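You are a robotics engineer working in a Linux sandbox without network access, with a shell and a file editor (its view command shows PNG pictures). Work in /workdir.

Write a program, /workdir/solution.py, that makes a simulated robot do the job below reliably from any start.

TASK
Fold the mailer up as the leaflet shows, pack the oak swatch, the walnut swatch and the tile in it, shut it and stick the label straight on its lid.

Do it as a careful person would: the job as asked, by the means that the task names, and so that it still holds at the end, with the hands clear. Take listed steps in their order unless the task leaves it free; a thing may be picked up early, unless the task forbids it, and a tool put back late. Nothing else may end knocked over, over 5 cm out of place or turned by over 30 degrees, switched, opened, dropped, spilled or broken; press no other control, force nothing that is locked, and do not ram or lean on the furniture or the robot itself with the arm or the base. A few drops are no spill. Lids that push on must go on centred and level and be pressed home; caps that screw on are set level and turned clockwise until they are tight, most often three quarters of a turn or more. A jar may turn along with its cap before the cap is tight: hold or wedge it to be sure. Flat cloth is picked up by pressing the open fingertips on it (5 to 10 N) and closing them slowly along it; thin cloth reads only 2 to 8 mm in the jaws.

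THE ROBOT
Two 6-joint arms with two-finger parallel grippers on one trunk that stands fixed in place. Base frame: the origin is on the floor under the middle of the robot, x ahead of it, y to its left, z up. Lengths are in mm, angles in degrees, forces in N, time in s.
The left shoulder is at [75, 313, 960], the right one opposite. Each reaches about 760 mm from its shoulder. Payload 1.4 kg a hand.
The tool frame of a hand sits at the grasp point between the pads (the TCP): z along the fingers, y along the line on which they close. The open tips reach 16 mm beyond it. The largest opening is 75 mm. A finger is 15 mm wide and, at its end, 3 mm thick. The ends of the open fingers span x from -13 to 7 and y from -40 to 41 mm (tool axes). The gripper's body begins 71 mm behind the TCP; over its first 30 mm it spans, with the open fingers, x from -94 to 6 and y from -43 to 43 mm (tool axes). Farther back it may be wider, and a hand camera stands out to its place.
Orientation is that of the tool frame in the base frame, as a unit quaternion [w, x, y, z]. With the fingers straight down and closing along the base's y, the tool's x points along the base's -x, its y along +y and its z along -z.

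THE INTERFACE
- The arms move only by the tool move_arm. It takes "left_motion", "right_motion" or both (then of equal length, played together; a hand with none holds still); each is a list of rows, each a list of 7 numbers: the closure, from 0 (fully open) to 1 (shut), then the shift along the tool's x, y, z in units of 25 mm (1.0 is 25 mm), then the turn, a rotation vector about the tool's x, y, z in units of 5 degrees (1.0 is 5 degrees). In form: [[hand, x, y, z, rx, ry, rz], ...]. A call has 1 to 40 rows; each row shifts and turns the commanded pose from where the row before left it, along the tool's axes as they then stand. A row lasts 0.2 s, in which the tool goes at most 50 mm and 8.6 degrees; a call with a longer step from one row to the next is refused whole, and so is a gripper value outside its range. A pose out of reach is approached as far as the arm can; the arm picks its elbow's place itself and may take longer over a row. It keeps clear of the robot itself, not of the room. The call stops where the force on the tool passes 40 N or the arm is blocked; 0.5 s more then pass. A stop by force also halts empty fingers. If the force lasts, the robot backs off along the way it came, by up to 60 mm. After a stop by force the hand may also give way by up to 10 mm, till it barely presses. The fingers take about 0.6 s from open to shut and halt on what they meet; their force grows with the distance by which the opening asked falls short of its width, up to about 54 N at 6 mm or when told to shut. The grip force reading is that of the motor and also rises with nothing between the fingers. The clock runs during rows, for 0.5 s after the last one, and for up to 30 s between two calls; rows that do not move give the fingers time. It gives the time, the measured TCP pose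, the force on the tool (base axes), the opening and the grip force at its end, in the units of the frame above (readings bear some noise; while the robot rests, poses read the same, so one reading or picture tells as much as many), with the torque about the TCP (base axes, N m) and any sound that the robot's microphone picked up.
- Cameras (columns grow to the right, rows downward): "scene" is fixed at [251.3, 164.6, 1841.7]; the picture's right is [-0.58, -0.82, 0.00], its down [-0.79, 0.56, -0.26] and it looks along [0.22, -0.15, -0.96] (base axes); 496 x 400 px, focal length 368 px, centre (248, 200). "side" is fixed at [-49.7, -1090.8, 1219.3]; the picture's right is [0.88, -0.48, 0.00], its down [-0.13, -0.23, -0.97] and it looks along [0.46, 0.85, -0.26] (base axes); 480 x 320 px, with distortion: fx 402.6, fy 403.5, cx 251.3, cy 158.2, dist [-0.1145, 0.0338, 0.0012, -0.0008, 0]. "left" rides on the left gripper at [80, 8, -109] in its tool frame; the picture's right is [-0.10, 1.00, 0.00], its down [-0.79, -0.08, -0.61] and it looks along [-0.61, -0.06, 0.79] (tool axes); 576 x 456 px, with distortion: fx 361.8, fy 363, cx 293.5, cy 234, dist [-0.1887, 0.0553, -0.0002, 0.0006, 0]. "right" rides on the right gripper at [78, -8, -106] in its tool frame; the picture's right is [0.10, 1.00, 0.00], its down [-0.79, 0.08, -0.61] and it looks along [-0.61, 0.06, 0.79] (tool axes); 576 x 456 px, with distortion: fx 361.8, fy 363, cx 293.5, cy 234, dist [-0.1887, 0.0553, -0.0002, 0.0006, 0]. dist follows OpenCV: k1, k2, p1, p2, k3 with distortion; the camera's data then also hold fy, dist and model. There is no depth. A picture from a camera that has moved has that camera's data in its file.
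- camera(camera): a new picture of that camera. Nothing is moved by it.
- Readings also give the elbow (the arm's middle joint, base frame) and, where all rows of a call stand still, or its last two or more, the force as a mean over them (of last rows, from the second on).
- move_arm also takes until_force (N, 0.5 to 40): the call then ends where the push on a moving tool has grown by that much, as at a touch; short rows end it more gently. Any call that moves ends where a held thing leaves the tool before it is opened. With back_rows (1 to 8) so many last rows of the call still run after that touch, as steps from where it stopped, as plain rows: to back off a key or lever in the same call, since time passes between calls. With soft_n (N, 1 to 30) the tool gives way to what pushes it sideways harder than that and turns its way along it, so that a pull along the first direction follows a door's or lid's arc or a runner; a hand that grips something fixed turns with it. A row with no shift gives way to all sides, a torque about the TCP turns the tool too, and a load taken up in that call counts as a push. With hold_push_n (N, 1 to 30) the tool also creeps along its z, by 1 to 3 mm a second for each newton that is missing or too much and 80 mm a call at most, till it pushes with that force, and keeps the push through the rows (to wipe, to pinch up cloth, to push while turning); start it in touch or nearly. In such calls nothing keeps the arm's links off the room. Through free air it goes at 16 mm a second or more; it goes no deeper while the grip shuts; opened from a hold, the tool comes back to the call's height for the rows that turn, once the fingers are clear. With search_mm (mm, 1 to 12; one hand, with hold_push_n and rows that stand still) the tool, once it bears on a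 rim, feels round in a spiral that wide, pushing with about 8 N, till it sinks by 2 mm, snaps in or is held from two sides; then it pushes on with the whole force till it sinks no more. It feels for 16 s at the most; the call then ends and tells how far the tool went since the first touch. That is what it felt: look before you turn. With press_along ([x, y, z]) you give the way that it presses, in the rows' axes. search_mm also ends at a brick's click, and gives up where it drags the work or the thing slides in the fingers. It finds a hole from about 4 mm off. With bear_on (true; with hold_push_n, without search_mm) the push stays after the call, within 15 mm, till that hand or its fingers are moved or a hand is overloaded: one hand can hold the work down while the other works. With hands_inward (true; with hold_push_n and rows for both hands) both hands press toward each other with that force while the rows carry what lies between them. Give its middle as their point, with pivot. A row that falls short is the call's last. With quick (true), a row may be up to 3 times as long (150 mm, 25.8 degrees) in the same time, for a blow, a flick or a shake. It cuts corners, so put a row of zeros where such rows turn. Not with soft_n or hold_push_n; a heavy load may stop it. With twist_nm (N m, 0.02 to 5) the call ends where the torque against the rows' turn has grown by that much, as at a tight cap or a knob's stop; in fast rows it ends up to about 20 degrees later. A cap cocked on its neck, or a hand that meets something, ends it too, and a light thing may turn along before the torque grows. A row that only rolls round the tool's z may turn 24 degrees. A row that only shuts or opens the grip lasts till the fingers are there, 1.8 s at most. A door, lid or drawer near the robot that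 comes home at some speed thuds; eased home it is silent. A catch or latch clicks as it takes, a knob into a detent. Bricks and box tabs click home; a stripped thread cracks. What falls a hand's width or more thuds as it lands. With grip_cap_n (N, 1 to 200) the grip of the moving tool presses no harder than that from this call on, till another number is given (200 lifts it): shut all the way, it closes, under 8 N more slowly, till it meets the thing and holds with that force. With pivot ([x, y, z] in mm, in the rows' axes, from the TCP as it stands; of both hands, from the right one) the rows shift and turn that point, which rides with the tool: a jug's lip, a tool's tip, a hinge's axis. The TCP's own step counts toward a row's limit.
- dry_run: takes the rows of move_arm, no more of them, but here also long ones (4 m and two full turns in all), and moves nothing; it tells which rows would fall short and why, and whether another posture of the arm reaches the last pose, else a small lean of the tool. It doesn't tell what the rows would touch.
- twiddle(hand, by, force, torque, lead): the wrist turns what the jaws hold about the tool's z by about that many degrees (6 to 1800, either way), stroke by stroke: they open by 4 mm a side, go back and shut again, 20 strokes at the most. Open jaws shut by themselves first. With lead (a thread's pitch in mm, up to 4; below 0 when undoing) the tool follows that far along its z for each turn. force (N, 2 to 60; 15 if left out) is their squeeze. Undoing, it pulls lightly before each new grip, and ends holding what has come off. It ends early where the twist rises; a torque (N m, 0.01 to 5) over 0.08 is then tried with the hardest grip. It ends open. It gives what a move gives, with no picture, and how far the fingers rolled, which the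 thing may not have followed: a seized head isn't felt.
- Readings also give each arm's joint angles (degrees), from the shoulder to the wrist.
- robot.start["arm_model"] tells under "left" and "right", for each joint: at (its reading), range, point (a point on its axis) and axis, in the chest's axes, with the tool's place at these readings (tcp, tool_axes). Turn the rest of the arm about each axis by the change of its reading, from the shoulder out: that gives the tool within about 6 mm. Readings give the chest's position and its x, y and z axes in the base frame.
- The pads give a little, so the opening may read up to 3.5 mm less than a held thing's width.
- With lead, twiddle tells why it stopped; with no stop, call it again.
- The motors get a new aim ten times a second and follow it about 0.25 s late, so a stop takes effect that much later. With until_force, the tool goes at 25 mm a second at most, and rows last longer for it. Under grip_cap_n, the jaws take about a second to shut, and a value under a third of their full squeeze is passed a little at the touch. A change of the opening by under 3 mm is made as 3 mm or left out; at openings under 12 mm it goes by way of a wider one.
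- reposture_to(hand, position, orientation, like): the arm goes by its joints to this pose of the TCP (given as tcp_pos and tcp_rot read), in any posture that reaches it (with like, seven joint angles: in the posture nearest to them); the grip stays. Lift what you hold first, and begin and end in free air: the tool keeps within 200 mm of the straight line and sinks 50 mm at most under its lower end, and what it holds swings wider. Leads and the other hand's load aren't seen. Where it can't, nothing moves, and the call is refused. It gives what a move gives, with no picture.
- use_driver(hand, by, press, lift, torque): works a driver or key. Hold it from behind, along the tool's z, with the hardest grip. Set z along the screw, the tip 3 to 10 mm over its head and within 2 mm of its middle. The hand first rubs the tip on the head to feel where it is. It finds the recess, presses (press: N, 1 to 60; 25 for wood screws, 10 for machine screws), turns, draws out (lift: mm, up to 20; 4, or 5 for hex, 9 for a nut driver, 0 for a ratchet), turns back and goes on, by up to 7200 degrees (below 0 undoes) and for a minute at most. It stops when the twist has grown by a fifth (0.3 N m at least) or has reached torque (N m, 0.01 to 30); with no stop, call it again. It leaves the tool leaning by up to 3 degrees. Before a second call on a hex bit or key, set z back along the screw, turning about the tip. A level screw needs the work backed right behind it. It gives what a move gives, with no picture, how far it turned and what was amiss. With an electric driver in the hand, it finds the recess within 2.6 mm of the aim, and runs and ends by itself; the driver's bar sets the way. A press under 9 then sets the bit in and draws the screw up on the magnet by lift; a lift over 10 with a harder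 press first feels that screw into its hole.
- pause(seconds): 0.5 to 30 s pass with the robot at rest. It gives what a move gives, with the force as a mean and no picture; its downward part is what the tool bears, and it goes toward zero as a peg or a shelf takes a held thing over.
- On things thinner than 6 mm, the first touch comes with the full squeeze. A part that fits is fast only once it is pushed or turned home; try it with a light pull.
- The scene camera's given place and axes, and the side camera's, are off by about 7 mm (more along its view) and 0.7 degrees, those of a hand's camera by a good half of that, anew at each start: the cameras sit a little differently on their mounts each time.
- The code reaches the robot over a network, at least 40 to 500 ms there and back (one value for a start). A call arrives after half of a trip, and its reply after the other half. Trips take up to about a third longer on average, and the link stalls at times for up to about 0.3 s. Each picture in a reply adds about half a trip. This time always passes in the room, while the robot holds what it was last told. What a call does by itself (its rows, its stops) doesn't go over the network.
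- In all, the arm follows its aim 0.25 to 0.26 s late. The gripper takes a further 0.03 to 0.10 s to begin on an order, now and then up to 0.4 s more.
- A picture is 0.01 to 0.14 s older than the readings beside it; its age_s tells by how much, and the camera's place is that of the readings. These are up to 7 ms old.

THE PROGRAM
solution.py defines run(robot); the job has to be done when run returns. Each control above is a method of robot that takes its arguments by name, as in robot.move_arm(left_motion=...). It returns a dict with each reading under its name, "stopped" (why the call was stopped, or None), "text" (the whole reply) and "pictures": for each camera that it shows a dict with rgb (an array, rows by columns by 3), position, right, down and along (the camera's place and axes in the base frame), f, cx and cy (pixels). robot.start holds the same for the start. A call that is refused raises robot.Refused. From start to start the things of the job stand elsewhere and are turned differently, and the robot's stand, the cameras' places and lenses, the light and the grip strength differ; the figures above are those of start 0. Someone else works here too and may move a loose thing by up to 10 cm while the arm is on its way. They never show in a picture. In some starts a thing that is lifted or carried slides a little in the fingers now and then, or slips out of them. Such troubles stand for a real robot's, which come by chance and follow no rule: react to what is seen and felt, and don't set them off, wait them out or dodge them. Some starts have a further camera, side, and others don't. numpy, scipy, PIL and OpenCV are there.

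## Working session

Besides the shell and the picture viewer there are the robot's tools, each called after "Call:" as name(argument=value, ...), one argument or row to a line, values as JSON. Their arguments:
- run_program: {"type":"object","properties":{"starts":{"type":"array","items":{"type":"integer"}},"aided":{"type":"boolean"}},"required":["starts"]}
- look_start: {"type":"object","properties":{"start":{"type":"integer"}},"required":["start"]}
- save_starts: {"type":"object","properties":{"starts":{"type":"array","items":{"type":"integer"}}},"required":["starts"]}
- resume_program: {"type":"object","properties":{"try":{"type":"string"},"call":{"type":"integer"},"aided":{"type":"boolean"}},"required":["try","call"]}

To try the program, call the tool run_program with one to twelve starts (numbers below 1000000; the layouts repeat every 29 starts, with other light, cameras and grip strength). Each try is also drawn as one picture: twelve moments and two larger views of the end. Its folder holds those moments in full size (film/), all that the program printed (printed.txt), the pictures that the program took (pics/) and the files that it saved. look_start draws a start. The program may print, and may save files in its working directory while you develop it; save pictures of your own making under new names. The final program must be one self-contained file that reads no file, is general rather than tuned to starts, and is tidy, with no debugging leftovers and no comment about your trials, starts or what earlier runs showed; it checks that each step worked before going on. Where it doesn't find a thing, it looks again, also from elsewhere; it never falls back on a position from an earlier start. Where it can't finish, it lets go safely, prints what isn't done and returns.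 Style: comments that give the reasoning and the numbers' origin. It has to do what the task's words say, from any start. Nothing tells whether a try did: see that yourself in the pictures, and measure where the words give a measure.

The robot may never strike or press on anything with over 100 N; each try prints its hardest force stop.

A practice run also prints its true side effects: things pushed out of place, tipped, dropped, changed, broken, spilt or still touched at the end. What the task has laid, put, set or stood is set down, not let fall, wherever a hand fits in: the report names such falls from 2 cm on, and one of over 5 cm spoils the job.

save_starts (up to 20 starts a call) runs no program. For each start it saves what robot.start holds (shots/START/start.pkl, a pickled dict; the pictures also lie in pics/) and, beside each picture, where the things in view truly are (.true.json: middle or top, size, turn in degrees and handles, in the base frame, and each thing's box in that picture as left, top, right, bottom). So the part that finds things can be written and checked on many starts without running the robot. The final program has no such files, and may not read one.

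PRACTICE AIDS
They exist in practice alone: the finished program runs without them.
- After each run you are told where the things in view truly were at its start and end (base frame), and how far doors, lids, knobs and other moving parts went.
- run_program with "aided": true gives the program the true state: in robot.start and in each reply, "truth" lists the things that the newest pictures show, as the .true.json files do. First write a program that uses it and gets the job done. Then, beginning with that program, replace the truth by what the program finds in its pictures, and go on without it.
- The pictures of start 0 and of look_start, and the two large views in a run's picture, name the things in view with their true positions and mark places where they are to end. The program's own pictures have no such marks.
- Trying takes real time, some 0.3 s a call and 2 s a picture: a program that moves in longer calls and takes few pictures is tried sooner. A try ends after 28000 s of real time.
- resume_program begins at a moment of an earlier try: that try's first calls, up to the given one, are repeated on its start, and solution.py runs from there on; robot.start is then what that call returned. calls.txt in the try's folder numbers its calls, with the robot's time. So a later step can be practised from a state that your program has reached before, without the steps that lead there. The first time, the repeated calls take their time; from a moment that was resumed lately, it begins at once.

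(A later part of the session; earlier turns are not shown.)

Call:
run_program(
  starts=[3000,3001,3002,3003,3004,3005,3006,3007,3008,3009],
)

```text
start 3000: the program ran to its end; ended at 2161 s after 893 calls; force stops 0; side effects: none; picture: runs/103_start3000/film.png
truly, at the start (base frame, mm): mailer middle [452.0, 55.0, 741.0], turned -94.0 degrees; oak swatch middle [575.0, 270.0, 748.0], turned 112.0 degrees; mailer inside top [456.0, 55.0, 743.0], turned -94.0 degrees; walnut swatch middle [538.0, 493.0, 748.0], turned -152.0 degrees; tile middle [711.0, 278.0, 748.0], turned -43.0 degrees; label middle [460.0, -346.0, 815.0], turned -114.0 degrees; mailer right front ear middle [356.0, -53.0, 741.0], turned to -0.0 degrees (shut 90.0, open 0.0); mailer front wall middle [364.0, 62.0, 741.0], turned to -0.0 degrees (shut 90.0, open 0.0); mailer right outer wall middle [442.0, -69.0, 741.0], turned to -0.0 degrees (shut 90.0, open 0.0); mailer right wall top middle [439.0, -104.0, 741.0], turned to 0.0 degrees (shut 90.0, open 0.0); mailer right inner wall middle [437.0, -138.0, 741.0], turned to 0.0 degrees (shut 90.0, open 0.0); mailer left front ear middle [374.0, 177.0, 741.0], turned to -0.0 degrees (shut 90.0, open 0.0); mailer left outer wall middle [461.0, 180.0, 741.0], turned to -0.0 degrees (shut 90.0, open 0.0); mailer left wall top middle [464.0, 215.0, 741.0], turned to 0.0 degrees (shut 90.0, open 0.0); mailer right back ear middle [529.0, -66.0, 741.0], turned to 0.0 degrees (shut 90.0, open 0.0); mailer left inner wall middle [467.0, 249.0, 741.0], turned to 0.0 degrees (shut 90.0, open 0.0)
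truly, at the end (base frame, mm): mailer middle [397.0, 16.0, 741.0], turned -90.0 degrees; oak swatch middle [400.0, 67.0, 751.0], turned 177.0 degrees; mailer inside top [401.0, 16.0, 743.0], turned -90.0 degrees; walnut swatch middle [393.0, -29.0, 751.0], turned -179.0 degrees; tile middle [392.0, 17.0, 751.0], turned 1.0 degrees; label middle [395.0, -3.0, 804.0], turned -90.0 degrees; mailer left wall top middle [397.0, 107.0, 805.0], turned to 88.2 degrees (shut 90.0, open 0.0); mailer left front ear middle [365.0, 106.0, 772.0], turned to 89.5 degrees (shut 90.0, open 0.0); mailer left outer wall middle [397.0, 110.0, 773.0], turned to 89.6 degrees (shut 90.0, open 0.0); mailer right wall top middle [397.0, -74.0, 805.0], turned to 90.2 degrees (shut 90.0, open 0.0); mailer left lid wing middle [398.0, 97.0, 779.0], turned to 93.0 degrees (shut 90.0, open 0.0); mailer left inner wall middle [397.0, 103.0, 774.0], turned to 91.1 degrees (shut 90.0, open 0.0); mailer left back ear middle [428.0, 107.0, 771.0], turned to 89.5 degrees (shut 90.0, open 0.0); label feeder middle [504.0, -366.0, 777.0], turned -114.0 degrees; mailer right front ear middle [365.0, -74.0, 772.0], turned to 89.5 degrees (shut 90.0, open 0.0); mailer right outer wall middle [397.0, -77.0, 773.0], turned to 89.6 degrees (shut 90.0, open 0.0)
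truly, parts that move: mailer right front ear turns from 90 (shut) to 0 (open) degrees: -0 at the start, -27.9 to 149.1 on the way, 89.5 at the end; mailer front wall turns from 90 (shut) to 0 (open) degrees: -0 at the start, -0 to 147 on the way, 89.3 at the end; mailer right outer wall turns from 90 (shut) to 0 (open) degrees: -0 at the start, -8 to 90.4 on the way, 89.6 at the end; mailer right wall top turns from 90 (shut) to 0 (open) degrees: 0 at the start, -0.4 to 99.4 on the way, 90.2 at the end; mailer right inner wall turns from 90 (shut) to 0 (open) degrees: 0 at the start, 0 to 110.1 on the way, 89.1 at the end; mailer left front ear turns from 90 (shut) to 0 (open) degrees: -0 at the start, -27.9 to 150 on the way, 89.5 at the end; mailer left outer wall turns from 90 (shut) to 0 (open) degrees: -0 at the start, -9.3 to 90.4 on the way, 89.6 at the end; mailer left wall top turns from 90 (shut) to 0 (open) degrees: 0 at the start, -0.4 to 99.5 on the way, 88.2 at the end
The mailer is packed, shut and labelled.

start 3001: the program ran to its end; ended at 1989 s after 878 calls; force stops 3, the hardest at 40 N; side effects: none; picture: runs/103_start3001/film.png
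truly, at the start (base frame, mm): mailer middle [390.0, 67.0, 741.0], turned -92.0 degrees; oak swatch middle [427.0, 479.0, 748.0], turned 147.0 degrees; mailer inside top [394.0, 67.0, 743.0], turned -92.0 degrees; walnut swatch middle [499.0, 364.0, 748.0], turned -135.0 degrees; tile middle [622.0, 300.0, 748.0], turned 101.0 degrees; label middle [560.0, -291.0, 815.0], turned -89.0 degrees; mailer right front ear middle [298.0, -44.0, 741.0], turned to -0.0 degrees (shut 90.0, open 0.0); mailer right outer wall middle [385.0, -58.0, 741.0], turned to -0.0 degrees (shut 90.0, open 0.0); mailer front wall middle [302.0, 71.0, 741.0], turned to -0.0 degrees (shut 90.0, open 0.0); mailer right wall top middle [383.0, -93.0, 741.0], turned to 0.0 degrees (shut 90.0, open 0.0); mailer right inner wall middle [382.0, -127.0, 741.0], turned to 0.0 degrees (shut 90.0, open 0.0); mailer right back ear middle [472.0, -52.0, 741.0], turned to 0.0 degrees (shut 90.0, open 0.0); mailer left front ear middle [308.0, 185.0, 741.0], turned to -0.0 degrees (shut 90.0, open 0.0); mailer back wall middle [478.0, 63.0, 741.0], turned to -0.0 degrees (shut 90.0, open 0.0); mailer left outer wall middle [395.0, 192.0, 741.0], turned to -0.0 degrees (shut 90.0, open 0.0); mailer right lid wing middle [560.0, -46.0, 741.0], turned to 0.0 degrees (shut 90.0, open 0.0)
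truly, at the end (base frame, mm): mailer middle [392.0, 14.0, 741.0], turned -87.0 degrees; oak swatch middle [388.0, 66.0, 751.0], turned -178.0 degrees; mailer inside top [396.0, 14.0, 743.0], turned -87.0 degrees; walnut swatch middle [393.0, -29.0, 751.0], turned -177.0 degrees; tile middle [394.0, 17.0, 751.0], turned -177.0 degrees; label middle [388.0, -7.0, 804.0], turned -86.0 degrees; mailer left wall top middle [387.0, 104.0, 805.0], turned to 84.4 degrees (shut 90.0, open 0.0); mailer right wall top middle [396.0, -77.0, 805.0], turned to 86.9 degrees (shut 90.0, open 0.0); mailer left front ear middle [355.0, 102.0, 772.0], turned to 89.5 degrees (shut 90.0, open 0.0); mailer left outer wall middle [387.0, 107.0, 773.0], turned to 89.6 degrees (shut 90.0, open 0.0); mailer left lid wing middle [388.0, 95.0, 779.0], turned to 91.5 degrees (shut 90.0, open 0.0); mailer left inner wall middle [387.0, 100.0, 774.0], turned to 95.0 degrees (shut 90.0, open 0.0); mailer left back ear middle [418.0, 105.0, 771.0], turned to 89.5 degrees (shut 90.0, open 0.0); mailer right front ear middle [365.0, -78.0, 772.0], turned to 89.5 degrees (shut 90.0, open 0.0); mailer right outer wall middle [396.0, -80.0, 773.0], turned to 89.6 degrees (shut 90.0, open 0.0); mailer right inner wall middle [396.0, -73.0, 774.0], turned to 92.4 degrees (shut 90.0, open 0.0)
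truly, parts that move: mailer right front ear turns from 90 (shut) to 0 (open) degrees: -0 at the start, -27.9 to 149.3 on the way, 89.5 at the end; mailer right outer wall turns from 90 (shut) to 0 (open) degrees: -0 at the start, -7.3 to 90.4 on the way, 89.6 at the end; mailer front wall turns from 90 (shut) to 0 (open) degrees: -0 at the start, -0 to 146.4 on the way, 89.4 at the end; mailer right wall top turns from 90 (shut) to 0 (open) degrees: 0 at the start, -0.4 to 99.5 on the way, 86.9 at the end; mailer right inner wall turns from 90 (shut) to 0 (open) degrees: 0 at the start, 0 to 109.9 on the way, 92.4 at the end; mailer right back ear turns from 90 (shut) to 0 (open) degrees: 0 at the start, -9.5 to 148.5 on the way, 89.5 at the end; mailer left front ear turns from 90 (shut) to 0 (open) degrees: -0 at the start, -27.9 to 148.7 on the way, 89.5 at the end; mailer back wall turns from 90 (shut) to 0 (open) degrees: -0 at the start, -0.2 to 143.6 on the way, 91 at the end
The mailer is packed, shut and labelled.

start 3002: the program ran to its end; ended at 2054 s after 881 calls; force stops 2, the hardest at 40 N; side effects: none; picture: runs/103_start3002/film.png
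truly, at the start (base frame, mm): mailer middle [371.0, -40.0, 741.0], turned -61.0 degrees; oak swatch middle [418.0, 350.0, 748.0], turned 59.0 degrees; mailer inside top [374.0, -38.0, 743.0], turned -61.0 degrees; walnut swatch middle [384.0, 219.0, 748.0], turned 112.0 degrees; tile middle [675.0, 314.0, 748.0], turned -98.0 degrees; label middle [463.0, -406.0, 815.0], turned -91.0 degrees; mailer front wall middle [294.0, -82.0, 741.0], turned to 0.0 degrees (shut 90.0, open 0.0); mailer right front ear middle [350.0, -183.0, 741.0], turned to -0.0 degrees (shut 90.0, open 0.0); mailer right outer wall middle [431.0, -150.0, 741.0], turned to -0.0 degrees (shut 90.0, open 0.0); mailer left front ear middle [239.0, 19.0, 741.0], turned to -0.0 degrees (shut 90.0, open 0.0); mailer left inner wall middle [277.0, 130.0, 741.0], turned to 0.0 degrees (shut 90.0, open 0.0); mailer left wall top middle [293.0, 100.0, 741.0], turned to 0.0 degrees (shut 90.0, open 0.0); mailer right wall top middle [448.0, -180.0, 741.0], turned to 0.0 degrees (shut 90.0, open 0.0); mailer left outer wall middle [310.0, 69.0, 741.0], turned to -0.0 degrees (shut 90.0, open 0.0); mailer back wall middle [448.0, 3.0, 741.0], turned to -0.0 degrees (shut 90.0, open 0.0); mailer left back ear middle [391.0, 102.0, 741.0], turned to 0.0 degrees (shut 90.0, open 0.0)
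truly, at the end (base frame, mm): mailer middle [383.0, 39.0, 741.0], turned -90.0 degrees; oak swatch middle [388.0, 90.0, 751.0], turned 0.0 degrees; mailer inside top [387.0, 39.0, 743.0], turned -90.0 degrees; walnut swatch middle [382.0, -6.0, 751.0], turned 177.0 degrees; tile middle [389.0, 40.0, 751.0], turned 177.0 degrees; label middle [387.0, 20.0, 804.0], turned -91.0 degrees; mailer left wall top middle [384.0, 129.0, 805.0], turned to 88.6 degrees (shut 90.0, open 0.0); mailer left front ear middle [352.0, 129.0, 772.0], turned to 89.5 degrees (shut 90.0, open 0.0); mailer left outer wall middle [384.0, 132.0, 773.0], turned to 89.6 degrees (shut 90.0, open 0.0); mailer left lid wing middle [384.0, 119.0, 779.0], turned to 93.1 degrees (shut 90.0, open 0.0); mailer left inner wall middle [383.0, 125.0, 774.0], turned to 90.7 degrees (shut 90.0, open 0.0); mailer left back ear middle [414.0, 129.0, 771.0], turned to 89.5 degrees (shut 90.0, open 0.0); mailer right wall top middle [383.0, -52.0, 805.0], turned to 89.9 degrees (shut 90.0, open 0.0); mailer lid middle [384.0, 39.0, 802.0], turned to 91.2 degrees (shut 90.0, open 0.0); mailer right front ear middle [351.0, -51.0, 772.0], turned to 89.5 degrees (shut 90.0, open 0.0); mailer right outer wall middle [383.0, -55.0, 773.0], turned to 89.6 degrees (shut 90.0, open 0.0)
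truly, parts that move: mailer front wall turns from 90 (shut) to 0 (open) degrees: 0 at the start, 0 to 145.3 on the way, 89.2 at the end; mailer right front ear turns from 90 (shut) to 0 (open) degrees: -0 at the start, -24.6 to 148.1 on the way, 89.5 at the end; mailer right outer wall turns from 90 (shut) to 0 (open) degrees: -0 at the start, -7.6 to 90.4 on the way, 89.6 at the end; mailer left front ear turns from 90 (shut) to 0 (open) degrees: -0 at the start, -24.6 to 149.5 on the way, 89.5 at the end; mailer left inner wall turns from 90 (shut) to 0 (open) degrees: 0 at the start, 0 to 103 on the way, 90.7 at the end; mailer left wall top turns from 90 (shut) to 0 (open) degrees: 0 at the start, -0.4 to 99.3 on the way, 88.6 at the end; mailer right wall top turns from 90 (shut) to 0 (open) degrees: 0 at the start, -0.4 to 98.7 on the way, 89.9 at the end; mailer left outer wall turns from 90 (shut) to 0 (open) degrees: -0 at the start, -8.3 to 90.4 on the way, 89.6 at the end
The mailer is packed, shut and labelled.

start 3003: the program ran to its end; ended at 1857 s after 894 calls; force stops 2, the hardest at 40 N; side effects: none; picture: runs/103_start3003/film.png
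truly, at the start (base frame, mm): mailer middle [474.0, 91.0, 741.0], turned 67.0 degrees; oak swatch middle [505.0, 415.0, 748.0], turned 153.0 degrees; mailer inside top [470.0, 93.0, 743.0], turned 67.0 degrees; walnut swatch middle [369.0, 409.0, 748.0], turned -29.0 degrees; tile middle [648.0, 264.0, 748.0], turned 135.0 degrees; label middle [511.0, -264.0, 815.0], turned -119.0 degrees; mailer right lid wing middle [354.0, 257.0, 741.0], turned to 0.0 degrees (shut 90.0, open 0.0); mailer left back ear middle [349.0, 20.0, 741.0], turned to 0.0 degrees (shut 90.0, open 0.0); mailer left lid wing middle [272.0, 63.0, 741.0], turned to 0.0 degrees (shut 90.0, open 0.0); mailer left inner wall middle [397.0, -87.0, 741.0], turned to 0.0 degrees (shut 90.0, open 0.0); mailer left wall top middle [411.0, -56.0, 741.0], turned to 0.0 degrees (shut 90.0, open 0.0); mailer right back ear middle [439.0, 231.0, 741.0], turned to 0.0 degrees (shut 90.0, open 0.0); mailer left outer wall middle [424.0, -24.0, 741.0], turned to -0.0 degrees (shut 90.0, open 0.0); mailer tuck flap middle [237.0, 192.0, 741.0], turned to -0.0 degrees (shut 90.0, open 0.0); mailer lid middle [313.0, 160.0, 741.0], turned to -0.0 degrees (shut 90.0, open 0.0); mailer back wall middle [393.0, 126.0, 741.0], turned to -0.0 degrees (shut 90.0, open 0.0)
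truly, at the end (base frame, mm): mailer middle [392.0, 20.0, 741.0], turned -88.0 degrees; oak swatch middle [387.0, 69.0, 751.0], turned -178.0 degrees; mailer inside top [396.0, 20.0, 743.0], turned -88.0 degrees; walnut swatch middle [391.0, -26.0, 751.0], turned 2.0 degrees; tile middle [398.0, 21.0, 751.0], turned -179.0 degrees; label middle [394.0, 2.0, 804.0], turned -88.0 degrees; mailer left wall top middle [389.0, 110.0, 805.0], turned to 89.5 degrees (shut 90.0, open 0.0); mailer left front ear middle [357.0, 109.0, 772.0], turned to 89.5 degrees (shut 90.0, open 0.0); mailer left outer wall middle [388.0, 114.0, 773.0], turned to 89.6 degrees (shut 90.0, open 0.0); mailer left lid wing middle [390.0, 101.0, 779.0], turned to 93.7 degrees (shut 90.0, open 0.0); mailer left inner wall middle [389.0, 107.0, 774.0], turned to 89.8 degrees (shut 90.0, open 0.0); mailer right wall top middle [396.0, -70.0, 805.0], turned to 86.8 degrees (shut 90.0, open 0.0); mailer left back ear middle [419.0, 112.0, 771.0], turned to 89.5 degrees (shut 90.0, open 0.0); mailer right front ear middle [364.0, -71.0, 772.0], turned to 89.5 degrees (shut 90.0, open 0.0); mailer right outer wall middle [396.0, -73.0, 773.0], turned to 89.6 degrees (shut 90.0, open 0.0); mailer right inner wall middle [396.0, -66.0, 774.0], turned to 92.5 degrees (shut 90.0, open 0.0)
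truly, parts that move: mailer right lid wing turns from 90 (shut) to 0 (open) degrees: 0 at the start, -1.9 to 157.1 on the way, 91.9 at the end; mailer left back ear turns from 90 (shut) to 0 (open) degrees: 0 at the start, -24.3 to 148.7 on the way, 89.5 at the end; mailer left lid wing turns from 90 (shut) to 0 (open) degrees: 0 at the start, -2.4 to 157.9 on the way, 93.7 at the end; mailer left inner wall turns from 90 (shut) to 0 (open) degrees: 0 at the start, 0 to 109.1 on the way, 89.8 at the end; mailer left wall top turns from 90 (shut) to 0 (open) degrees: 0 at the start, -0.4 to 98.7 on the way, 89.5 at the end; mailer right back ear turns from 90 (shut) to 0 (open) degrees: 0 at the start, -12 to 147.1 on the way, 89.5 at the end; mailer left outer wall turns from 90 (shut) to 0 (open) degrees: -0 at the start, -6 to 90.4 on the way, 89.6 at the end; mailer tuck flap turns from 90 (shut) to 0 (open) degrees: -0 at the start, -0 to 139.2 on the way, 88.3 at the end
The mailer is packed, shut and labelled.

start 3004: the program ran to its end; ended at 1820 s after 935 calls; force stops 4, the hardest at 40 N; side effects: none; picture: runs/103_start3004/film.png
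truly, at the start (base frame, mm): mailer middle [515.0, 12.0, 741.0], turned 109.0 degrees; oak swatch middle [393.0, 437.0, 748.0], turned 100.0 degrees; mailer inside top [511.0, 11.0, 743.0], turned 109.0 degrees; walnut swatch middle [395.0, 301.0, 748.0], turned 112.0 degrees; tile middle [514.0, 270.0, 748.0], turned -173.0 degrees; label middle [392.0, -387.0, 815.0], turned -114.0 degrees; mailer right inner wall middle [450.0, 195.0, 741.0], turned to 0.0 degrees (shut 90.0, open 0.0); mailer right back ear middle [395.0, 92.0, 741.0], turned to 0.0 degrees (shut 90.0, open 0.0); mailer tuck flap middle [272.0, -73.0, 741.0], turned to -0.0 degrees (shut 90.0, open 0.0); mailer right wall top middle [462.0, 163.0, 741.0], turned to 0.0 degrees (shut 90.0, open 0.0); mailer left lid wing middle [385.0, -145.0, 741.0], turned to 0.0 degrees (shut 90.0, open 0.0); mailer lid middle [350.0, -46.0, 741.0], turned to -0.0 degrees (shut 90.0, open 0.0); mailer right outer wall middle [473.0, 130.0, 741.0], turned to -0.0 degrees (shut 90.0, open 0.0); mailer right lid wing middle [315.0, 53.0, 741.0], turned to 0.0 degrees (shut 90.0, open 0.0); mailer back wall middle [432.0, -17.0, 741.0], turned to -0.0 degrees (shut 90.0, open 0.0); mailer left back ear middle [471.0, -125.0, 741.0], turned to 0.0 degrees (shut 90.0, open 0.0)
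truly, at the end (base frame, mm): mailer middle [399.0, 20.0, 741.0], turned -88.0 degrees; oak swatch middle [398.0, 71.0, 751.0], turned 1.0 degrees; mailer inside top [403.0, 20.0, 743.0], turned -88.0 degrees; walnut swatch middle [392.0, -22.0, 751.0], turned 178.0 degrees; tile middle [400.0, 24.0, 751.0], turned 178.0 degrees; label middle [400.0, -4.0, 804.0], turned -88.0 degrees; mailer left wall top middle [396.0, 110.0, 805.0], turned to 88.1 degrees (shut 90.0, open 0.0); label feeder middle [436.0, -407.0, 777.0], turned -114.0 degrees; mailer left front ear middle [364.0, 108.0, 772.0], turned to 89.5 degrees (shut 90.0, open 0.0); mailer left outer wall middle [395.0, 113.0, 773.0], turned to 89.6 degrees (shut 90.0, open 0.0); mailer right wall top middle [403.0, -70.0, 805.0], turned to 86.5 degrees (shut 90.0, open 0.0); mailer left lid wing middle [397.0, 101.0, 779.0], turned to 91.4 degrees (shut 90.0, open 0.0); mailer left inner wall middle [396.0, 106.0, 774.0], turned to 91.2 degrees (shut 90.0, open 0.0); mailer left back ear middle [426.0, 111.0, 771.0], turned to 89.5 degrees (shut 90.0, open 0.0); mailer right front ear middle [371.0, -72.0, 772.0], turned to 89.5 degrees (shut 90.0, open 0.0); mailer right outer wall middle [403.0, -74.0, 773.0], turned to 89.6 degrees (shut 90.0, open 0.0)
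truly, parts that move: mailer right inner wall turns from 90 (shut) to 0 (open) degrees: 0 at the start, 0 to 111.3 on the way, 92.8 at the end; mailer right back ear turns from 90 (shut) to 0 (open) degrees: 0 at the start, -12.6 to 148.7 on the way, 89.5 at the end; mailer tuck flap turns from 90 (shut) to 0 (open) degrees: -0 at the start, -0 to 140.9 on the way, 88.6 at the end; mailer right wall top turns from 90 (shut) to 0 (open) degrees: 0 at the start, -0.3 to 99.3 on the way, 86.5 at the end; mailer left lid wing turns from 90 (shut) to 0 (open) degrees: 0 at the start, -2.2 to 160.8 on the way, 91.4 at the end; mailer lid turns from 90 (shut) to 0 (open) degrees: -0 at the start, -85.2 to 91.3 on the way, 91 at the end; mailer right outer wall turns from 90 (shut) to 0 (open) degrees: -0 at the start, -5.5 to 90.4 on the way, 89.6 at the end; mailer right lid wing turns from 90 (shut) to 0 (open) degrees: 0 at the start, -1.9 to 158.6 on the way, 94.1 at the end
The mailer is packed, shut and labelled.

start 3005: the program ran to its end; ended at 2054 s after 1016 calls; force stops 0; side effects: none; picture: runs/103_start3005/film.png
truly, at the start (base frame, mm): mailer middle [403.0, 96.0, 741.0], turned -92.0 degrees; oak swatch middle [387.0, 402.0, 748.0], turned 39.0 degrees; mailer inside top [407.0, 96.0, 743.0], turned -92.0 degrees; walnut swatch middle [523.0, 285.0, 748.0], turned 89.0 degrees; tile middle [630.0, 418.0, 748.0], turned 97.0 degrees; label middle [402.0, -348.0, 815.0], turned -53.0 degrees; mailer right front ear middle [312.0, -16.0, 741.0], turned to -0.0 degrees (shut 90.0, open 0.0); mailer left front ear middle [320.0, 214.0, 741.0], turned to -0.0 degrees (shut 90.0, open 0.0); mailer left wall top middle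 [409.0, 256.0, 741.0], turned to 0.0 degrees (shut 90.0, open 0.0); mailer left inner wall middle [410.0, 290.0, 741.0], turned to 0.0 degrees (shut 90.0, open 0.0); mailer left outer wall middle [407.0, 221.0, 741.0], turned to -0.0 degrees (shut 90.0, open 0.0); mailer front wall middle [315.0, 99.0, 741.0], turned to -0.0 degrees (shut 90.0, open 0.0); mailer right outer wall middle [399.0, -29.0, 741.0], turned to -0.0 degrees (shut 90.0, open 0.0); mailer right wall top middle [397.0, -63.0, 741.0], turned to 0.0 degrees (shut 90.0, open 0.0); mailer right inner wall middle [396.0, -98.0, 741.0], turned to 0.0 degrees (shut 90.0, open 0.0); mailer left back ear middle [494.0, 208.0, 741.0], turned to 0.0 degrees (shut 90.0, open 0.0)
truly, at the end (base frame, mm): mailer middle [384.0, 12.0, 741.0], turned -86.0 degrees; oak swatch middle [381.0, 63.0, 751.0], turned 4.0 degrees; mailer inside top [388.0, 13.0, 743.0], turned -86.0 degrees; walnut swatch middle [402.0, -33.0, 751.0], turned -177.0 degrees; tile middle [388.0, 15.0, 751.0], turned 3.0 degrees; label middle [386.0, -8.0, 804.0], turned -84.0 degrees; label feeder middle [440.0, -319.0, 777.0], turned -53.0 degrees; mailer left wall top middle [377.0, 102.0, 805.0], turned to 88.5 degrees (shut 90.0, open 0.0); mailer right wall top middle [391.0, -78.0, 805.0], turned to 88.9 degrees (shut 90.0, open 0.0); mailer left outer wall middle [376.0, 106.0, 773.0], turned to 89.6 degrees (shut 90.0, open 0.0); mailer left front ear middle [345.0, 100.0, 772.0], turned to 89.5 degrees (shut 90.0, open 0.0); mailer left lid wing middle [378.0, 94.0, 779.0], turned to 89.9 degrees (shut 90.0, open 0.0); mailer left inner wall middle [377.0, 98.0, 774.0], turned to 90.9 degrees (shut 90.0, open 0.0); mailer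 left back ear middle [407.0, 105.0, 771.0], turned to 89.5 degrees (shut 90.0, open 0.0); mailer right front ear middle [359.0, -80.0, 772.0], turned to 89.5 degrees (shut 90.0, open 0.0); mailer right outer wall middle [391.0, -81.0, 773.0], turned to 89.6 degrees (shut 90.0, open 0.0)
truly, parts that move: mailer right front ear turns from 90 (shut) to 0 (open) degrees: -0 at the start, -27.9 to 150 on the way, 89.5 at the end; mailer left front ear turns from 90 (shut) to 0 (open) degrees: -0 at the start, -27.9 to 148.7 on the way, 89.5 at the end; mailer left wall top turns from 90 (shut) to 0 (open) degrees: 0 at the start, -0.4 to 99.1 on the way, 88.5 at the end; mailer left inner wall turns from 90 (shut) to 0 (open) degrees: 0 at the start, 0 to 104.4 on the way, 90.9 at the end; mailer left outer wall turns from 90 (shut) to 0 (open) degrees: -0 at the start, -6.1 to 90.4 on the way, 89.6 at the end; mailer front wall turns from 90 (shut) to 0 (open) degrees: -0 at the start, -0 to 146.5 on the way, 89.3 at the end; mailer right outer wall turns from 90 (shut) to 0 (open) degrees: -0 at the start, -7.4 to 90.4 on the way, 89.6 at the end; mailer right wall top turns from 90 (shut) to 0 (open) degrees: 0 at the start, -0.4 to 99.5 on the way, 88.9 at the end
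Trying to pack the tile: the tile has been moved.
The mailer is packed, shut and labelled.

start 3006: the program ran to its end; ended at 1984 s after 990 calls; force stops 0; side effects: none; picture: runs/103_start3006/film.png
truly, at the start (base frame, mm): mailer middle [522.0, -180.0, 741.0], turned 116.0 degrees; oak swatch middle [438.0, 378.0, 748.0], turned 52.0 degrees; mailer inside top [518.0, -182.0, 743.0], turned 116.0 degrees; walnut swatch middle [510.0, 253.0, 748.0], turned 30.0 degrees; tile middle [693.0, 138.0, 748.0], turned 113.0 degrees; label middle [461.0, -503.0, 815.0], turned -106.0 degrees; label feeder middle [507.0, -516.0, 777.0], turned -106.0 degrees; mailer left lid wing middle [412.0, -352.0, 741.0], turned to 0.0 degrees (shut 90.0, open 0.0); mailer tuck flap middle [291.0, -294.0, 741.0], turned to -0.0 degrees (shut 90.0, open 0.0); mailer left back ear middle [495.0, -321.0, 741.0], turned to 0.0 degrees (shut 90.0, open 0.0); mailer lid middle [365.0, -257.0, 741.0], turned to -0.0 degrees (shut 90.0, open 0.0); mailer back wall middle [442.0, -219.0, 741.0], turned to -0.0 degrees (shut 90.0, open 0.0); mailer left inner wall middle [608.0, -354.0, 741.0], turned to 0.0 degrees (shut 90.0, open 0.0); mailer left wall top middle [592.0, -323.0, 741.0], turned to 0.0 degrees (shut 90.0, open 0.0); mailer left outer wall middle [577.0, -292.0, 741.0], turned to -0.0 degrees (shut 90.0, open 0.0); mailer right lid wing middle [318.0, -163.0, 741.0], turned to 0.0 degrees (shut 90.0, open 0.0)
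truly, at the end (base frame, mm): mailer middle [404.0, 12.0, 741.0], turned -88.0 degrees; oak swatch middle [398.0, 59.0, 751.0], turned 2.0 degrees; mailer inside top [408.0, 12.0, 743.0], turned -88.0 degrees; walnut swatch middle [407.0, -36.0, 751.0], turned 1.0 degrees; tile middle [410.0, 11.0, 751.0], turned -179.0 degrees; label middle [402.0, -10.0, 804.0], turned -88.0 degrees; mailer left wall top middle [400.0, 102.0, 805.0], turned to 78.6 degrees (shut 90.0, open 0.0); mailer right wall top middle [407.0, -78.0, 805.0], turned to 83.5 degrees (shut 90.0, open 0.0); mailer left front ear middle [369.0, 101.0, 772.0], turned to 89.5 degrees (shut 90.0, open 0.0); mailer left outer wall middle [400.0, 106.0, 773.0], turned to 89.7 degrees (shut 90.0, open 0.0); mailer left inner wall middle [400.0, 98.0, 775.0], turned to 100.6 degrees (shut 90.0, open 0.0); mailer left lid wing middle [402.0, 93.0, 779.0], turned to 93.1 degrees (shut 90.0, open 0.0); mailer right front ear middle [375.0, -79.0, 772.0], turned to 89.5 degrees (shut 90.0, open 0.0); mailer left back ear middle [431.0, 103.0, 771.0], turned to 89.5 degrees (shut 90.0, open 0.0); mailer right outer wall middle [407.0, -81.0, 773.0], turned to 89.6 degrees (shut 90.0, open 0.0); mailer right lid wing middle [408.0, -69.0, 779.0], turned to 90.8 degrees (shut 90.0, open 0.0)
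truly, parts that move: mailer left lid wing turns from 90 (shut) to 0 (open) degrees: 0 at the start, -1.7 to 157.4 on the way, 93.1 at the end; mailer tuck flap turns from 90 (shut) to 0 (open) degrees: -0 at the start, -0 to 141 on the way, 88.4 at the end; mailer left back ear turns from 90 (shut) to 0 (open) degrees: 0 at the start, -23.6 to 149.1 on the way, 89.5 at the end; mailer lid turns from 90 (shut) to 0 (open) degrees: -0 at the start, -84.5 to 91.4 on the way, 91.2 at the end; mailer back wall turns from 90 (shut) to 0 (open) degrees: -0 at the start, -0 to 144.9 on the way, 91.1 at the end; mailer left inner wall turns from 90 (shut) to 0 (open) degrees: 0 at the start, 0 to 110.6 on the way, 100.6 at the end; mailer left wall top turns from 90 (shut) to 0 (open) degrees: 0 at the start, -0.4 to 99.1 on the way, 78.6 at the end; mailer left outer wall turns from 90 (shut) to 0 (open) degrees: -0 at the start, -7.6 to 90.4 on the way, 89.7 at the end
Trying to set the oak swatch aside: the oak swatch has been moved.
Trying to pack the oak swatch: the oak swatch has been moved.
The mailer is packed, shut and labelled.

start 3007: the program ran to its end; ended at 2021 s after 929 calls; force stops 1, the hardest at 40 N; side effects: none; picture: runs/103_start3007/film.png
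truly, at the start (base frame, mm): mailer middle [401.0, -29.0, 741.0], turned -94.0 degrees; oak swatch middle [449.0, 415.0, 748.0], turned 103.0 degrees; mailer inside top [405.0, -29.0, 743.0], turned -94.0 degrees; walnut swatch middle [531.0, 188.0, 748.0], turned 163.0 degrees; tile middle [554.0, 315.0, 748.0], turned 1.0 degrees; label middle [597.0, -406.0, 815.0], turned -77.0 degrees; mailer right front ear middle [307.0, -137.0, 741.0], turned to -0.0 degrees (shut 90.0, open 0.0); mailer front wall middle [314.0, -23.0, 741.0], turned to -0.0 degrees (shut 90.0, open 0.0); mailer right outer wall middle [393.0, -153.0, 741.0], turned to -0.0 degrees (shut 90.0, open 0.0); mailer right wall top middle [390.0, -188.0, 741.0], turned to 0.0 degrees (shut 90.0, open 0.0); mailer right inner wall middle [388.0, -222.0, 741.0], turned to 0.0 degrees (shut 90.0, open 0.0); mailer left front ear middle [323.0, 92.0, 741.0], turned to -0.0 degrees (shut 90.0, open 0.0); mailer right back ear middle [480.0, -149.0, 741.0], turned to 0.0 degrees (shut 90.0, open 0.0); mailer back wall middle [489.0, -35.0, 741.0], turned to -0.0 degrees (shut 90.0, open 0.0); mailer left outer wall middle [410.0, 96.0, 741.0], turned to -0.0 degrees (shut 90.0, open 0.0); mailer left wall top middle [412.0, 131.0, 741.0], turned to 0.0 degrees (shut 90.0, open 0.0)
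truly, at the end (base frame, mm): mailer middle [398.0, 15.0, 741.0], turned -84.0 degrees; oak swatch middle [394.0, 62.0, 751.0], turned 6.0 degrees; mailer inside top [402.0, 15.0, 743.0], turned -84.0 degrees; walnut swatch middle [407.0, -32.0, 751.0], turned -175.0 degrees; tile middle [398.0, 13.0, 751.0], turned 5.0 degrees; label middle [399.0, -4.0, 804.0], turned -84.0 degrees; mailer left wall top middle [390.0, 105.0, 805.0], turned to 88.0 degrees (shut 90.0, open 0.0); mailer left outer wall middle [389.0, 108.0, 773.0], turned to 89.6 degrees (shut 90.0, open 0.0); mailer left front ear middle [358.0, 101.0, 772.0], turned to 89.5 degrees (shut 90.0, open 0.0); mailer right wall top middle [407.0, -75.0, 805.0], turned to 87.7 degrees (shut 90.0, open 0.0); mailer left lid wing middle [391.0, 96.0, 779.0], turned to 91.4 degrees (shut 90.0, open 0.0); mailer left inner wall middle [390.0, 101.0, 774.0], turned to 91.4 degrees (shut 90.0, open 0.0); mailer left back ear middle [420.0, 107.0, 771.0], turned to 89.5 degrees (shut 90.0, open 0.0); mailer right front ear middle [375.0, -78.0, 772.0], turned to 89.5 degrees (shut 90.0, open 0.0); mailer right outer wall middle [407.0, -78.0, 773.0], turned to 89.6 degrees (shut 90.0, open 0.0); mailer right inner wall middle [407.0, -71.0, 774.0], turned to 91.7 degrees (shut 90.0, open 0.0)
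truly, parts that move: mailer right front ear turns from 90 (shut) to 0 (open) degrees: -0 at the start, -23.5 to 148.9 on the way, 89.5 at the end; mailer front wall turns from 90 (shut) to 0 (open) degrees: -0 at the start, -0 to 144.9 on the way, 89.4 at the end; mailer right outer wall turns from 90 (shut) to 0 (open) degrees: -0 at the start, -7.9 to 90.4 on the way, 89.6 at the end; mailer right wall top turns from 90 (shut) to 0 (open) degrees: 0 at the start, -0.4 to 99.4 on the way, 87.7 at the end; mailer right inner wall turns from 90 (shut) to 0 (open) degrees: 0 at the start, 0 to 109.9 on the way, 91.7 at the end; mailer left front ear turns from 90 (shut) to 0 (open) degrees: -0 at the start, -23.5 to 149 on the way, 89.5 at the end; mailer right back ear turns from 90 (shut) to 0 (open) degrees: 0 at the start, -15 to 147.7 on the way, 89.5 at the end; mailer back wall turns from 90 (shut) to 0 (open) degrees: -0 at the start, -0.1 to 147.2 on the way, 91 at the end
Trying to carry the mailer into place: something is in the left hand's way.
The mailer is packed, shut and labelled.

start 3008: the program ran to its end; ended at 2057 s after 835 calls; force stops 1, the hardest at 40 N; side effects: none; picture: runs/103_start3008/film.png
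truly, at the start (base frame, mm): mailer middle [455.0, -24.0, 741.0], turned -65.0 degrees; oak swatch middle [633.0, 306.0, 748.0], turned -15.0 degrees; mailer inside top [459.0, -22.0, 743.0], turned -65.0 degrees; walnut swatch middle [397.0, 325.0, 748.0], turned 115.0 degrees; tile middle [636.0, 400.0, 748.0], turned 28.0 degrees; label middle [585.0, -357.0, 815.0], turned -106.0 degrees; mailer left front ear middle [328.0, 43.0, 741.0], turned to -0.0 degrees (shut 90.0, open 0.0); mailer front wall middle [376.0, -62.0, 741.0], turned to 0.0 degrees (shut 90.0, open 0.0); mailer left outer wall middle [402.0, 89.0, 741.0], turned to -0.0 degrees (shut 90.0, open 0.0); mailer left wall top middle [387.0, 120.0, 741.0], turned to 0.0 degrees (shut 90.0, open 0.0); mailer right front ear middle [426.0, -165.0, 741.0], turned to -0.0 degrees (shut 90.0, open 0.0); mailer left inner wall middle [372.0, 151.0, 741.0], turned to 0.0 degrees (shut 90.0, open 0.0); mailer right outer wall middle [509.0, -137.0, 741.0], turned to -0.0 degrees (shut 90.0, open 0.0); mailer left back ear middle [485.0, 117.0, 741.0], turned to 0.0 degrees (shut 90.0, open 0.0); mailer back wall middle [535.0, 14.0, 741.0], turned to -0.0 degrees (shut 90.0, open 0.0); mailer right wall top middle [524.0, -169.0, 741.0], turned to 0.0 degrees (shut 90.0, open 0.0)
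truly, at the end (base frame, mm): mailer middle [399.0, 19.0, 741.0], turned -88.0 degrees; oak swatch middle [401.0, 70.0, 751.0], turned 1.0 degrees; mailer inside top [403.0, 19.0, 743.0], turned -88.0 degrees; walnut swatch middle [406.0, -23.0, 751.0], turned 180.0 degrees; tile middle [401.0, 22.0, 751.0], turned -1.0 degrees; label middle [398.0, -1.0, 804.0], turned -88.0 degrees; mailer left wall top middle [395.0, 109.0, 805.0], turned to 89.3 degrees (shut 90.0, open 0.0); mailer left front ear middle [364.0, 107.0, 772.0], turned to 89.5 degrees (shut 90.0, open 0.0); mailer left outer wall middle [395.0, 112.0, 773.0], turned to 89.6 degrees (shut 90.0, open 0.0); mailer right wall top middle [402.0, -72.0, 805.0], turned to 85.3 degrees (shut 90.0, open 0.0); mailer left lid wing middle [397.0, 99.0, 779.0], turned to 93.4 degrees (shut 90.0, open 0.0); mailer left inner wall middle [396.0, 105.0, 774.0], turned to 90.0 degrees (shut 90.0, open 0.0); mailer left back ear middle [426.0, 110.0, 771.0], turned to 89.5 degrees (shut 90.0, open 0.0); mailer right front ear middle [371.0, -73.0, 772.0], turned to 89.5 degrees (shut 90.0, open 0.0); mailer right outer wall middle [403.0, -75.0, 773.0], turned to 89.6 degrees (shut 90.0, open 0.0); mailer right lid wing middle [403.0, -63.0, 779.0], turned to 90.3 degrees (shut 90.0, open 0.0)
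truly, parts that move: mailer left front ear turns from 90 (shut) to 0 (open) degrees: -0 at the start, -24.6 to 148.4 on the way, 89.5 at the end; mailer front wall turns from 90 (shut) to 0 (open) degrees: 0 at the start, 0 to 145.3 on the way, 89.3 at the end; mailer left outer wall turns from 90 (shut) to 0 (open) degrees: -0 at the start, -4.3 to 90.4 on the way, 89.6 at the end; mailer left wall top turns from 90 (shut) to 0 (open) degrees: 0 at the start, -0.4 to 99 on the way, 89.3 at the end; mailer right front ear turns from 90 (shut) to 0 (open) degrees: -0 at the start, -24.6 to 149.9 on the way, 89.5 at the end; mailer left inner wall turns from 90 (shut) to 0 (open) degrees: 0 at the start, 0 to 98.9 on the way, 90 at the end; mailer right outer wall turns from 90 (shut) to 0 (open) degrees: -0 at the start, -8.4 to 90.4 on the way, 89.6 at the end; mailer left back ear turns from 90 (shut) to 0 (open) degrees: 0 at the start, -20.6 to 148.6 on the way, 89.5 at the end
Trying to pack the oak swatch: the oak swatch slipped out of the fingers.
The mailer is packed, shut and labelled.

start 3009: the program ran to its end; ended at 1817 s after 890 calls; force stops 1, the hardest at 40 N; side effects: none; picture: runs/103_start3009/film.png
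truly, at the start (base frame, mm): mailer middle [446.0, 17.0, 741.0], turned -92.0 degrees; oak swatch middle [395.0, 412.0, 748.0], turned 103.0 degrees; mailer inside top [450.0, 17.0, 743.0], turned -92.0 degrees; walnut swatch middle [377.0, 301.0, 748.0], turned 10.0 degrees; tile middle [484.0, 297.0, 748.0], turned 77.0 degrees; label middle [570.0, -349.0, 815.0], turned -77.0 degrees; mailer left front ear middle [364.0, 135.0, 741.0], turned to -0.0 degrees (shut 90.0, open 0.0); mailer left inner wall middle [453.0, 211.0, 741.0], turned to 0.0 degrees (shut 90.0, open 0.0); mailer left wall top middle [452.0, 177.0, 741.0], turned to 0.0 degrees (shut 90.0, open 0.0); mailer left outer wall middle [451.0, 142.0, 741.0], turned to -0.0 degrees (shut 90.0, open 0.0); mailer front wall middle [359.0, 20.0, 741.0], turned to 0.0 degrees (shut 90.0, open 0.0); mailer right front ear middle [356.0, -95.0, 741.0], turned to -0.0 degrees (shut 90.0, open 0.0); mailer left back ear middle [537.0, 129.0, 741.0], turned to 0.0 degrees (shut 90.0, open 0.0); mailer right outer wall middle [442.0, -108.0, 741.0], turned to -0.0 degrees (shut 90.0, open 0.0); mailer right wall top middle [441.0, -142.0, 741.0], turned to 0.0 degrees (shut 90.0, open 0.0); mailer right inner wall middle [440.0, -177.0, 741.0], turned to 0.0 degrees (shut 90.0, open 0.0)
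truly, at the end (base frame, mm): mailer middle [394.0, 23.0, 741.0], turned -82.0 degrees; oak swatch middle [387.0, 72.0, 751.0], turned 7.0 degrees; mailer inside top [398.0, 24.0, 743.0], turned -82.0 degrees; walnut swatch middle [401.0, -20.0, 751.0], turned 8.0 degrees; tile middle [396.0, 26.0, 751.0], turned 8.0 degrees; label middle [396.0, 8.0, 804.0], turned -82.0 degrees; mailer left wall top middle [382.0, 113.0, 805.0], turned to 84.5 degrees (shut 90.0, open 0.0); mailer left outer wall middle [382.0, 116.0, 773.0], turned to 89.6 degrees (shut 90.0, open 0.0); mailer left front ear middle [350.0, 108.0, 772.0], turned to 89.5 degrees (shut 90.0, open 0.0); mailer left inner wall middle [383.0, 109.0, 774.0], turned to 94.8 degrees (shut 90.0, open 0.0); mailer left lid wing middle [384.0, 103.0, 779.0], turned to 93.4 degrees (shut 90.0, open 0.0); mailer right wall top middle [406.0, -66.0, 805.0], turned to 89.2 degrees (shut 90.0, open 0.0); mailer left back ear middle [413.0, 117.0, 771.0], turned to 89.5 degrees (shut 90.0, open 0.0); mailer right front ear middle [374.0, -70.0, 772.0], turned to 89.5 degrees (shut 90.0, open 0.0); mailer right outer wall middle [406.0, -70.0, 773.0], turned to 89.6 degrees (shut 90.0, open 0.0); mailer right inner wall middle [405.0, -62.0, 774.0], turned to 90.1 degrees (shut 90.0, open 0.0)
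truly, parts that move: mailer left front ear turns from 90 (shut) to 0 (open) degrees: -0 at the start, -23.9 to 149.6 on the way, 89.5 at the end; mailer left inner wall turns from 90 (shut) to 0 (open) degrees: 0 at the start, 0 to 109.5 on the way, 94.8 at the end; mailer left wall top turns from 90 (shut) to 0 (open) degrees: 0 at the start, -0.4 to 98.1 on the way, 84.5 at the end; mailer left outer wall turns from 90 (shut) to 0 (open) degrees: -0 at the start, -5.3 to 90.4 on the way, 89.6 at the end; mailer front wall turns from 90 (shut) to 0 (open) degrees: 0 at the start, 0 to 145.1 on the way, 89.2 at the end; mailer right front ear turns from 90 (shut) to 0 (open) degrees: -0 at the start, -23.9 to 149.2 on the way, 89.5 at the end; mailer left back ear turns from 90 (shut) to 0 (open) degrees: 0 at the start, -21.9 to 148.8 on the way, 89.5 at the end; mailer right outer wall turns from 90 (shut) to 0 (open) degrees: -0 at the start, -5.7 to 90.4 on the way, 89.6 at the end
The mailer is packed, shut and labelled.
```

View /workdir/runs/103_start3006/film.png

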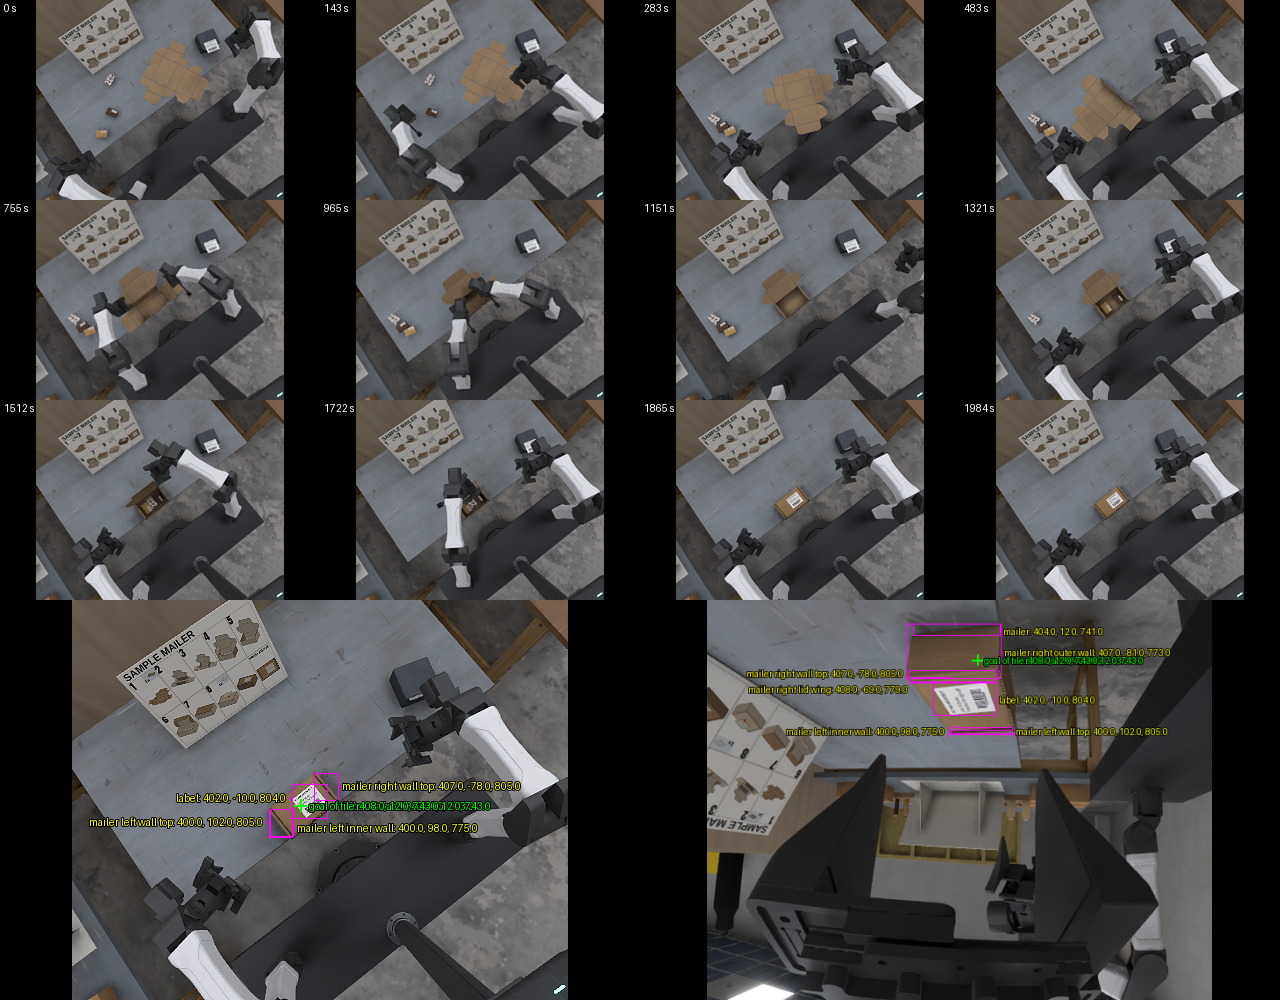

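View /workdir/runs/103_start3008/film.png

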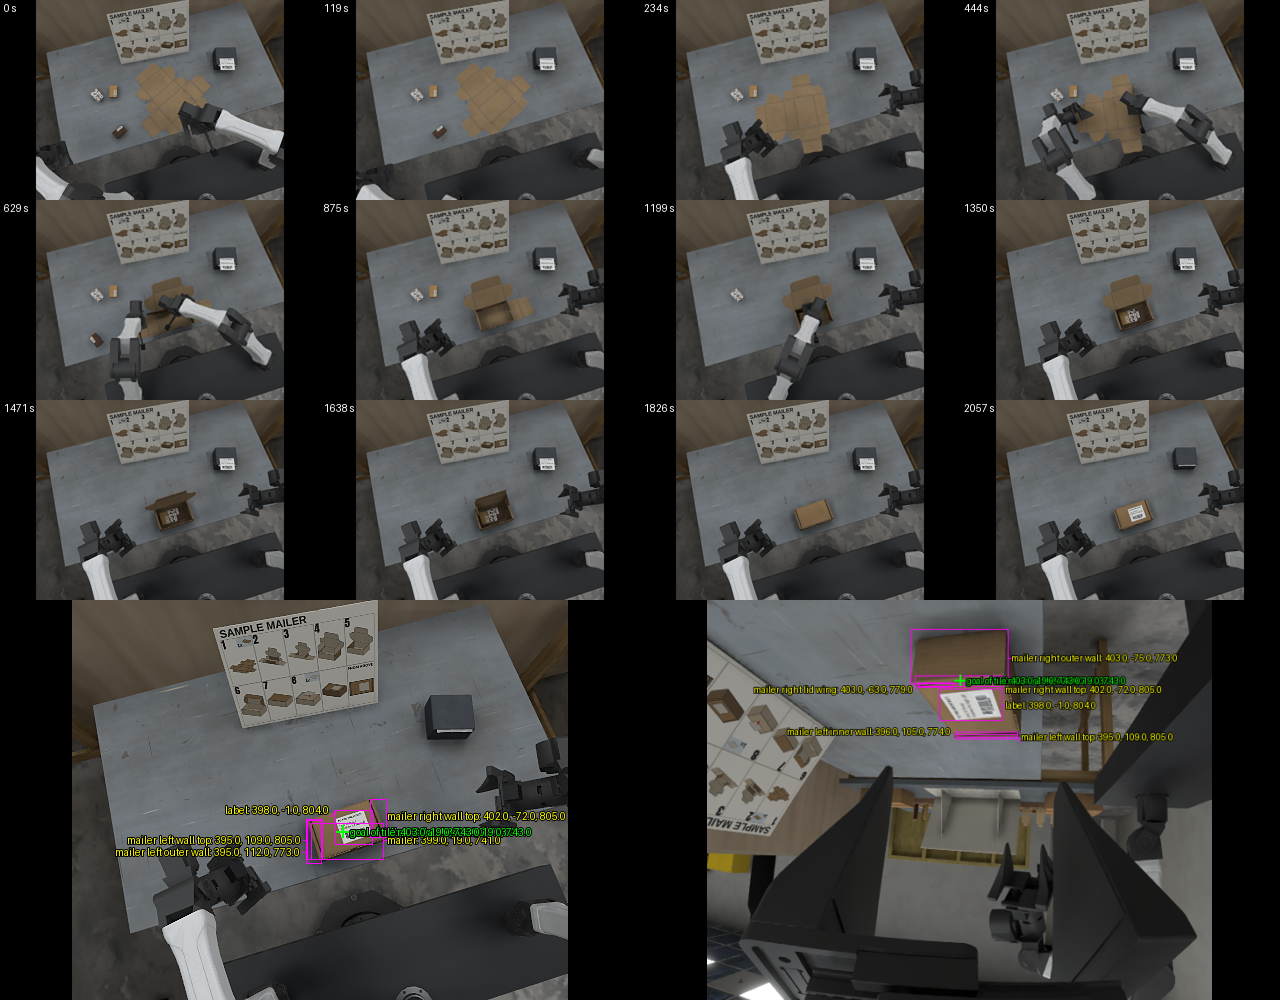

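```bash
cd /workdir && cp solution.py good_103.py && md5sum solution.py && ls runs/103_start3006 runs/103_start3006/film && cat runs/103_start3006/printed.txt && grep -c -i click runs/103_start300*/calls.txt; grep -i -n -E "thud|crack" runs/103_start300*/calls.txt | head; head -5 runs/103_start3006/calls.txt
```

```text
b9395c2b8df3230d86d02a23fc0fbc17  solution.py
runs/103_start3006:
calls.txt
film
film.png
pics
printed.txt
solution.py

runs/103_start3006/film:
00_0s.png
01_143s.png
02_283s.png
03_483s.png
04_755s.png
05_965s.png
06_1151s.png
07_1321s.png
08_1512s.png
09_1722s.png
10_1865s.png
11_1984s.png
Trying to set the oak swatch aside: the oak swatch has been moved.
Trying to pack the oak swatch: the oak swatch has been moved.
The mailer is packed, shut and labelled.
runs/103_start3000/calls.txt:0
runs/103_start3001/calls.txt:0
runs/103_start3002/calls.txt:0
runs/103_start3003/calls.txt:0
runs/103_start3004/calls.txt:0
runs/103_start3005/calls.txt:0
runs/103_start3006/calls.txt:0
runs/103_start3007/calls.txt:0
runs/103_start3008/calls.txt:0
runs/103_start3009/calls.txt:0
1 1.4 s move_arm
2 1.5 s camera
3 4.8 s camera
4 11.8 s move_arm
5 11.9 s camera
```

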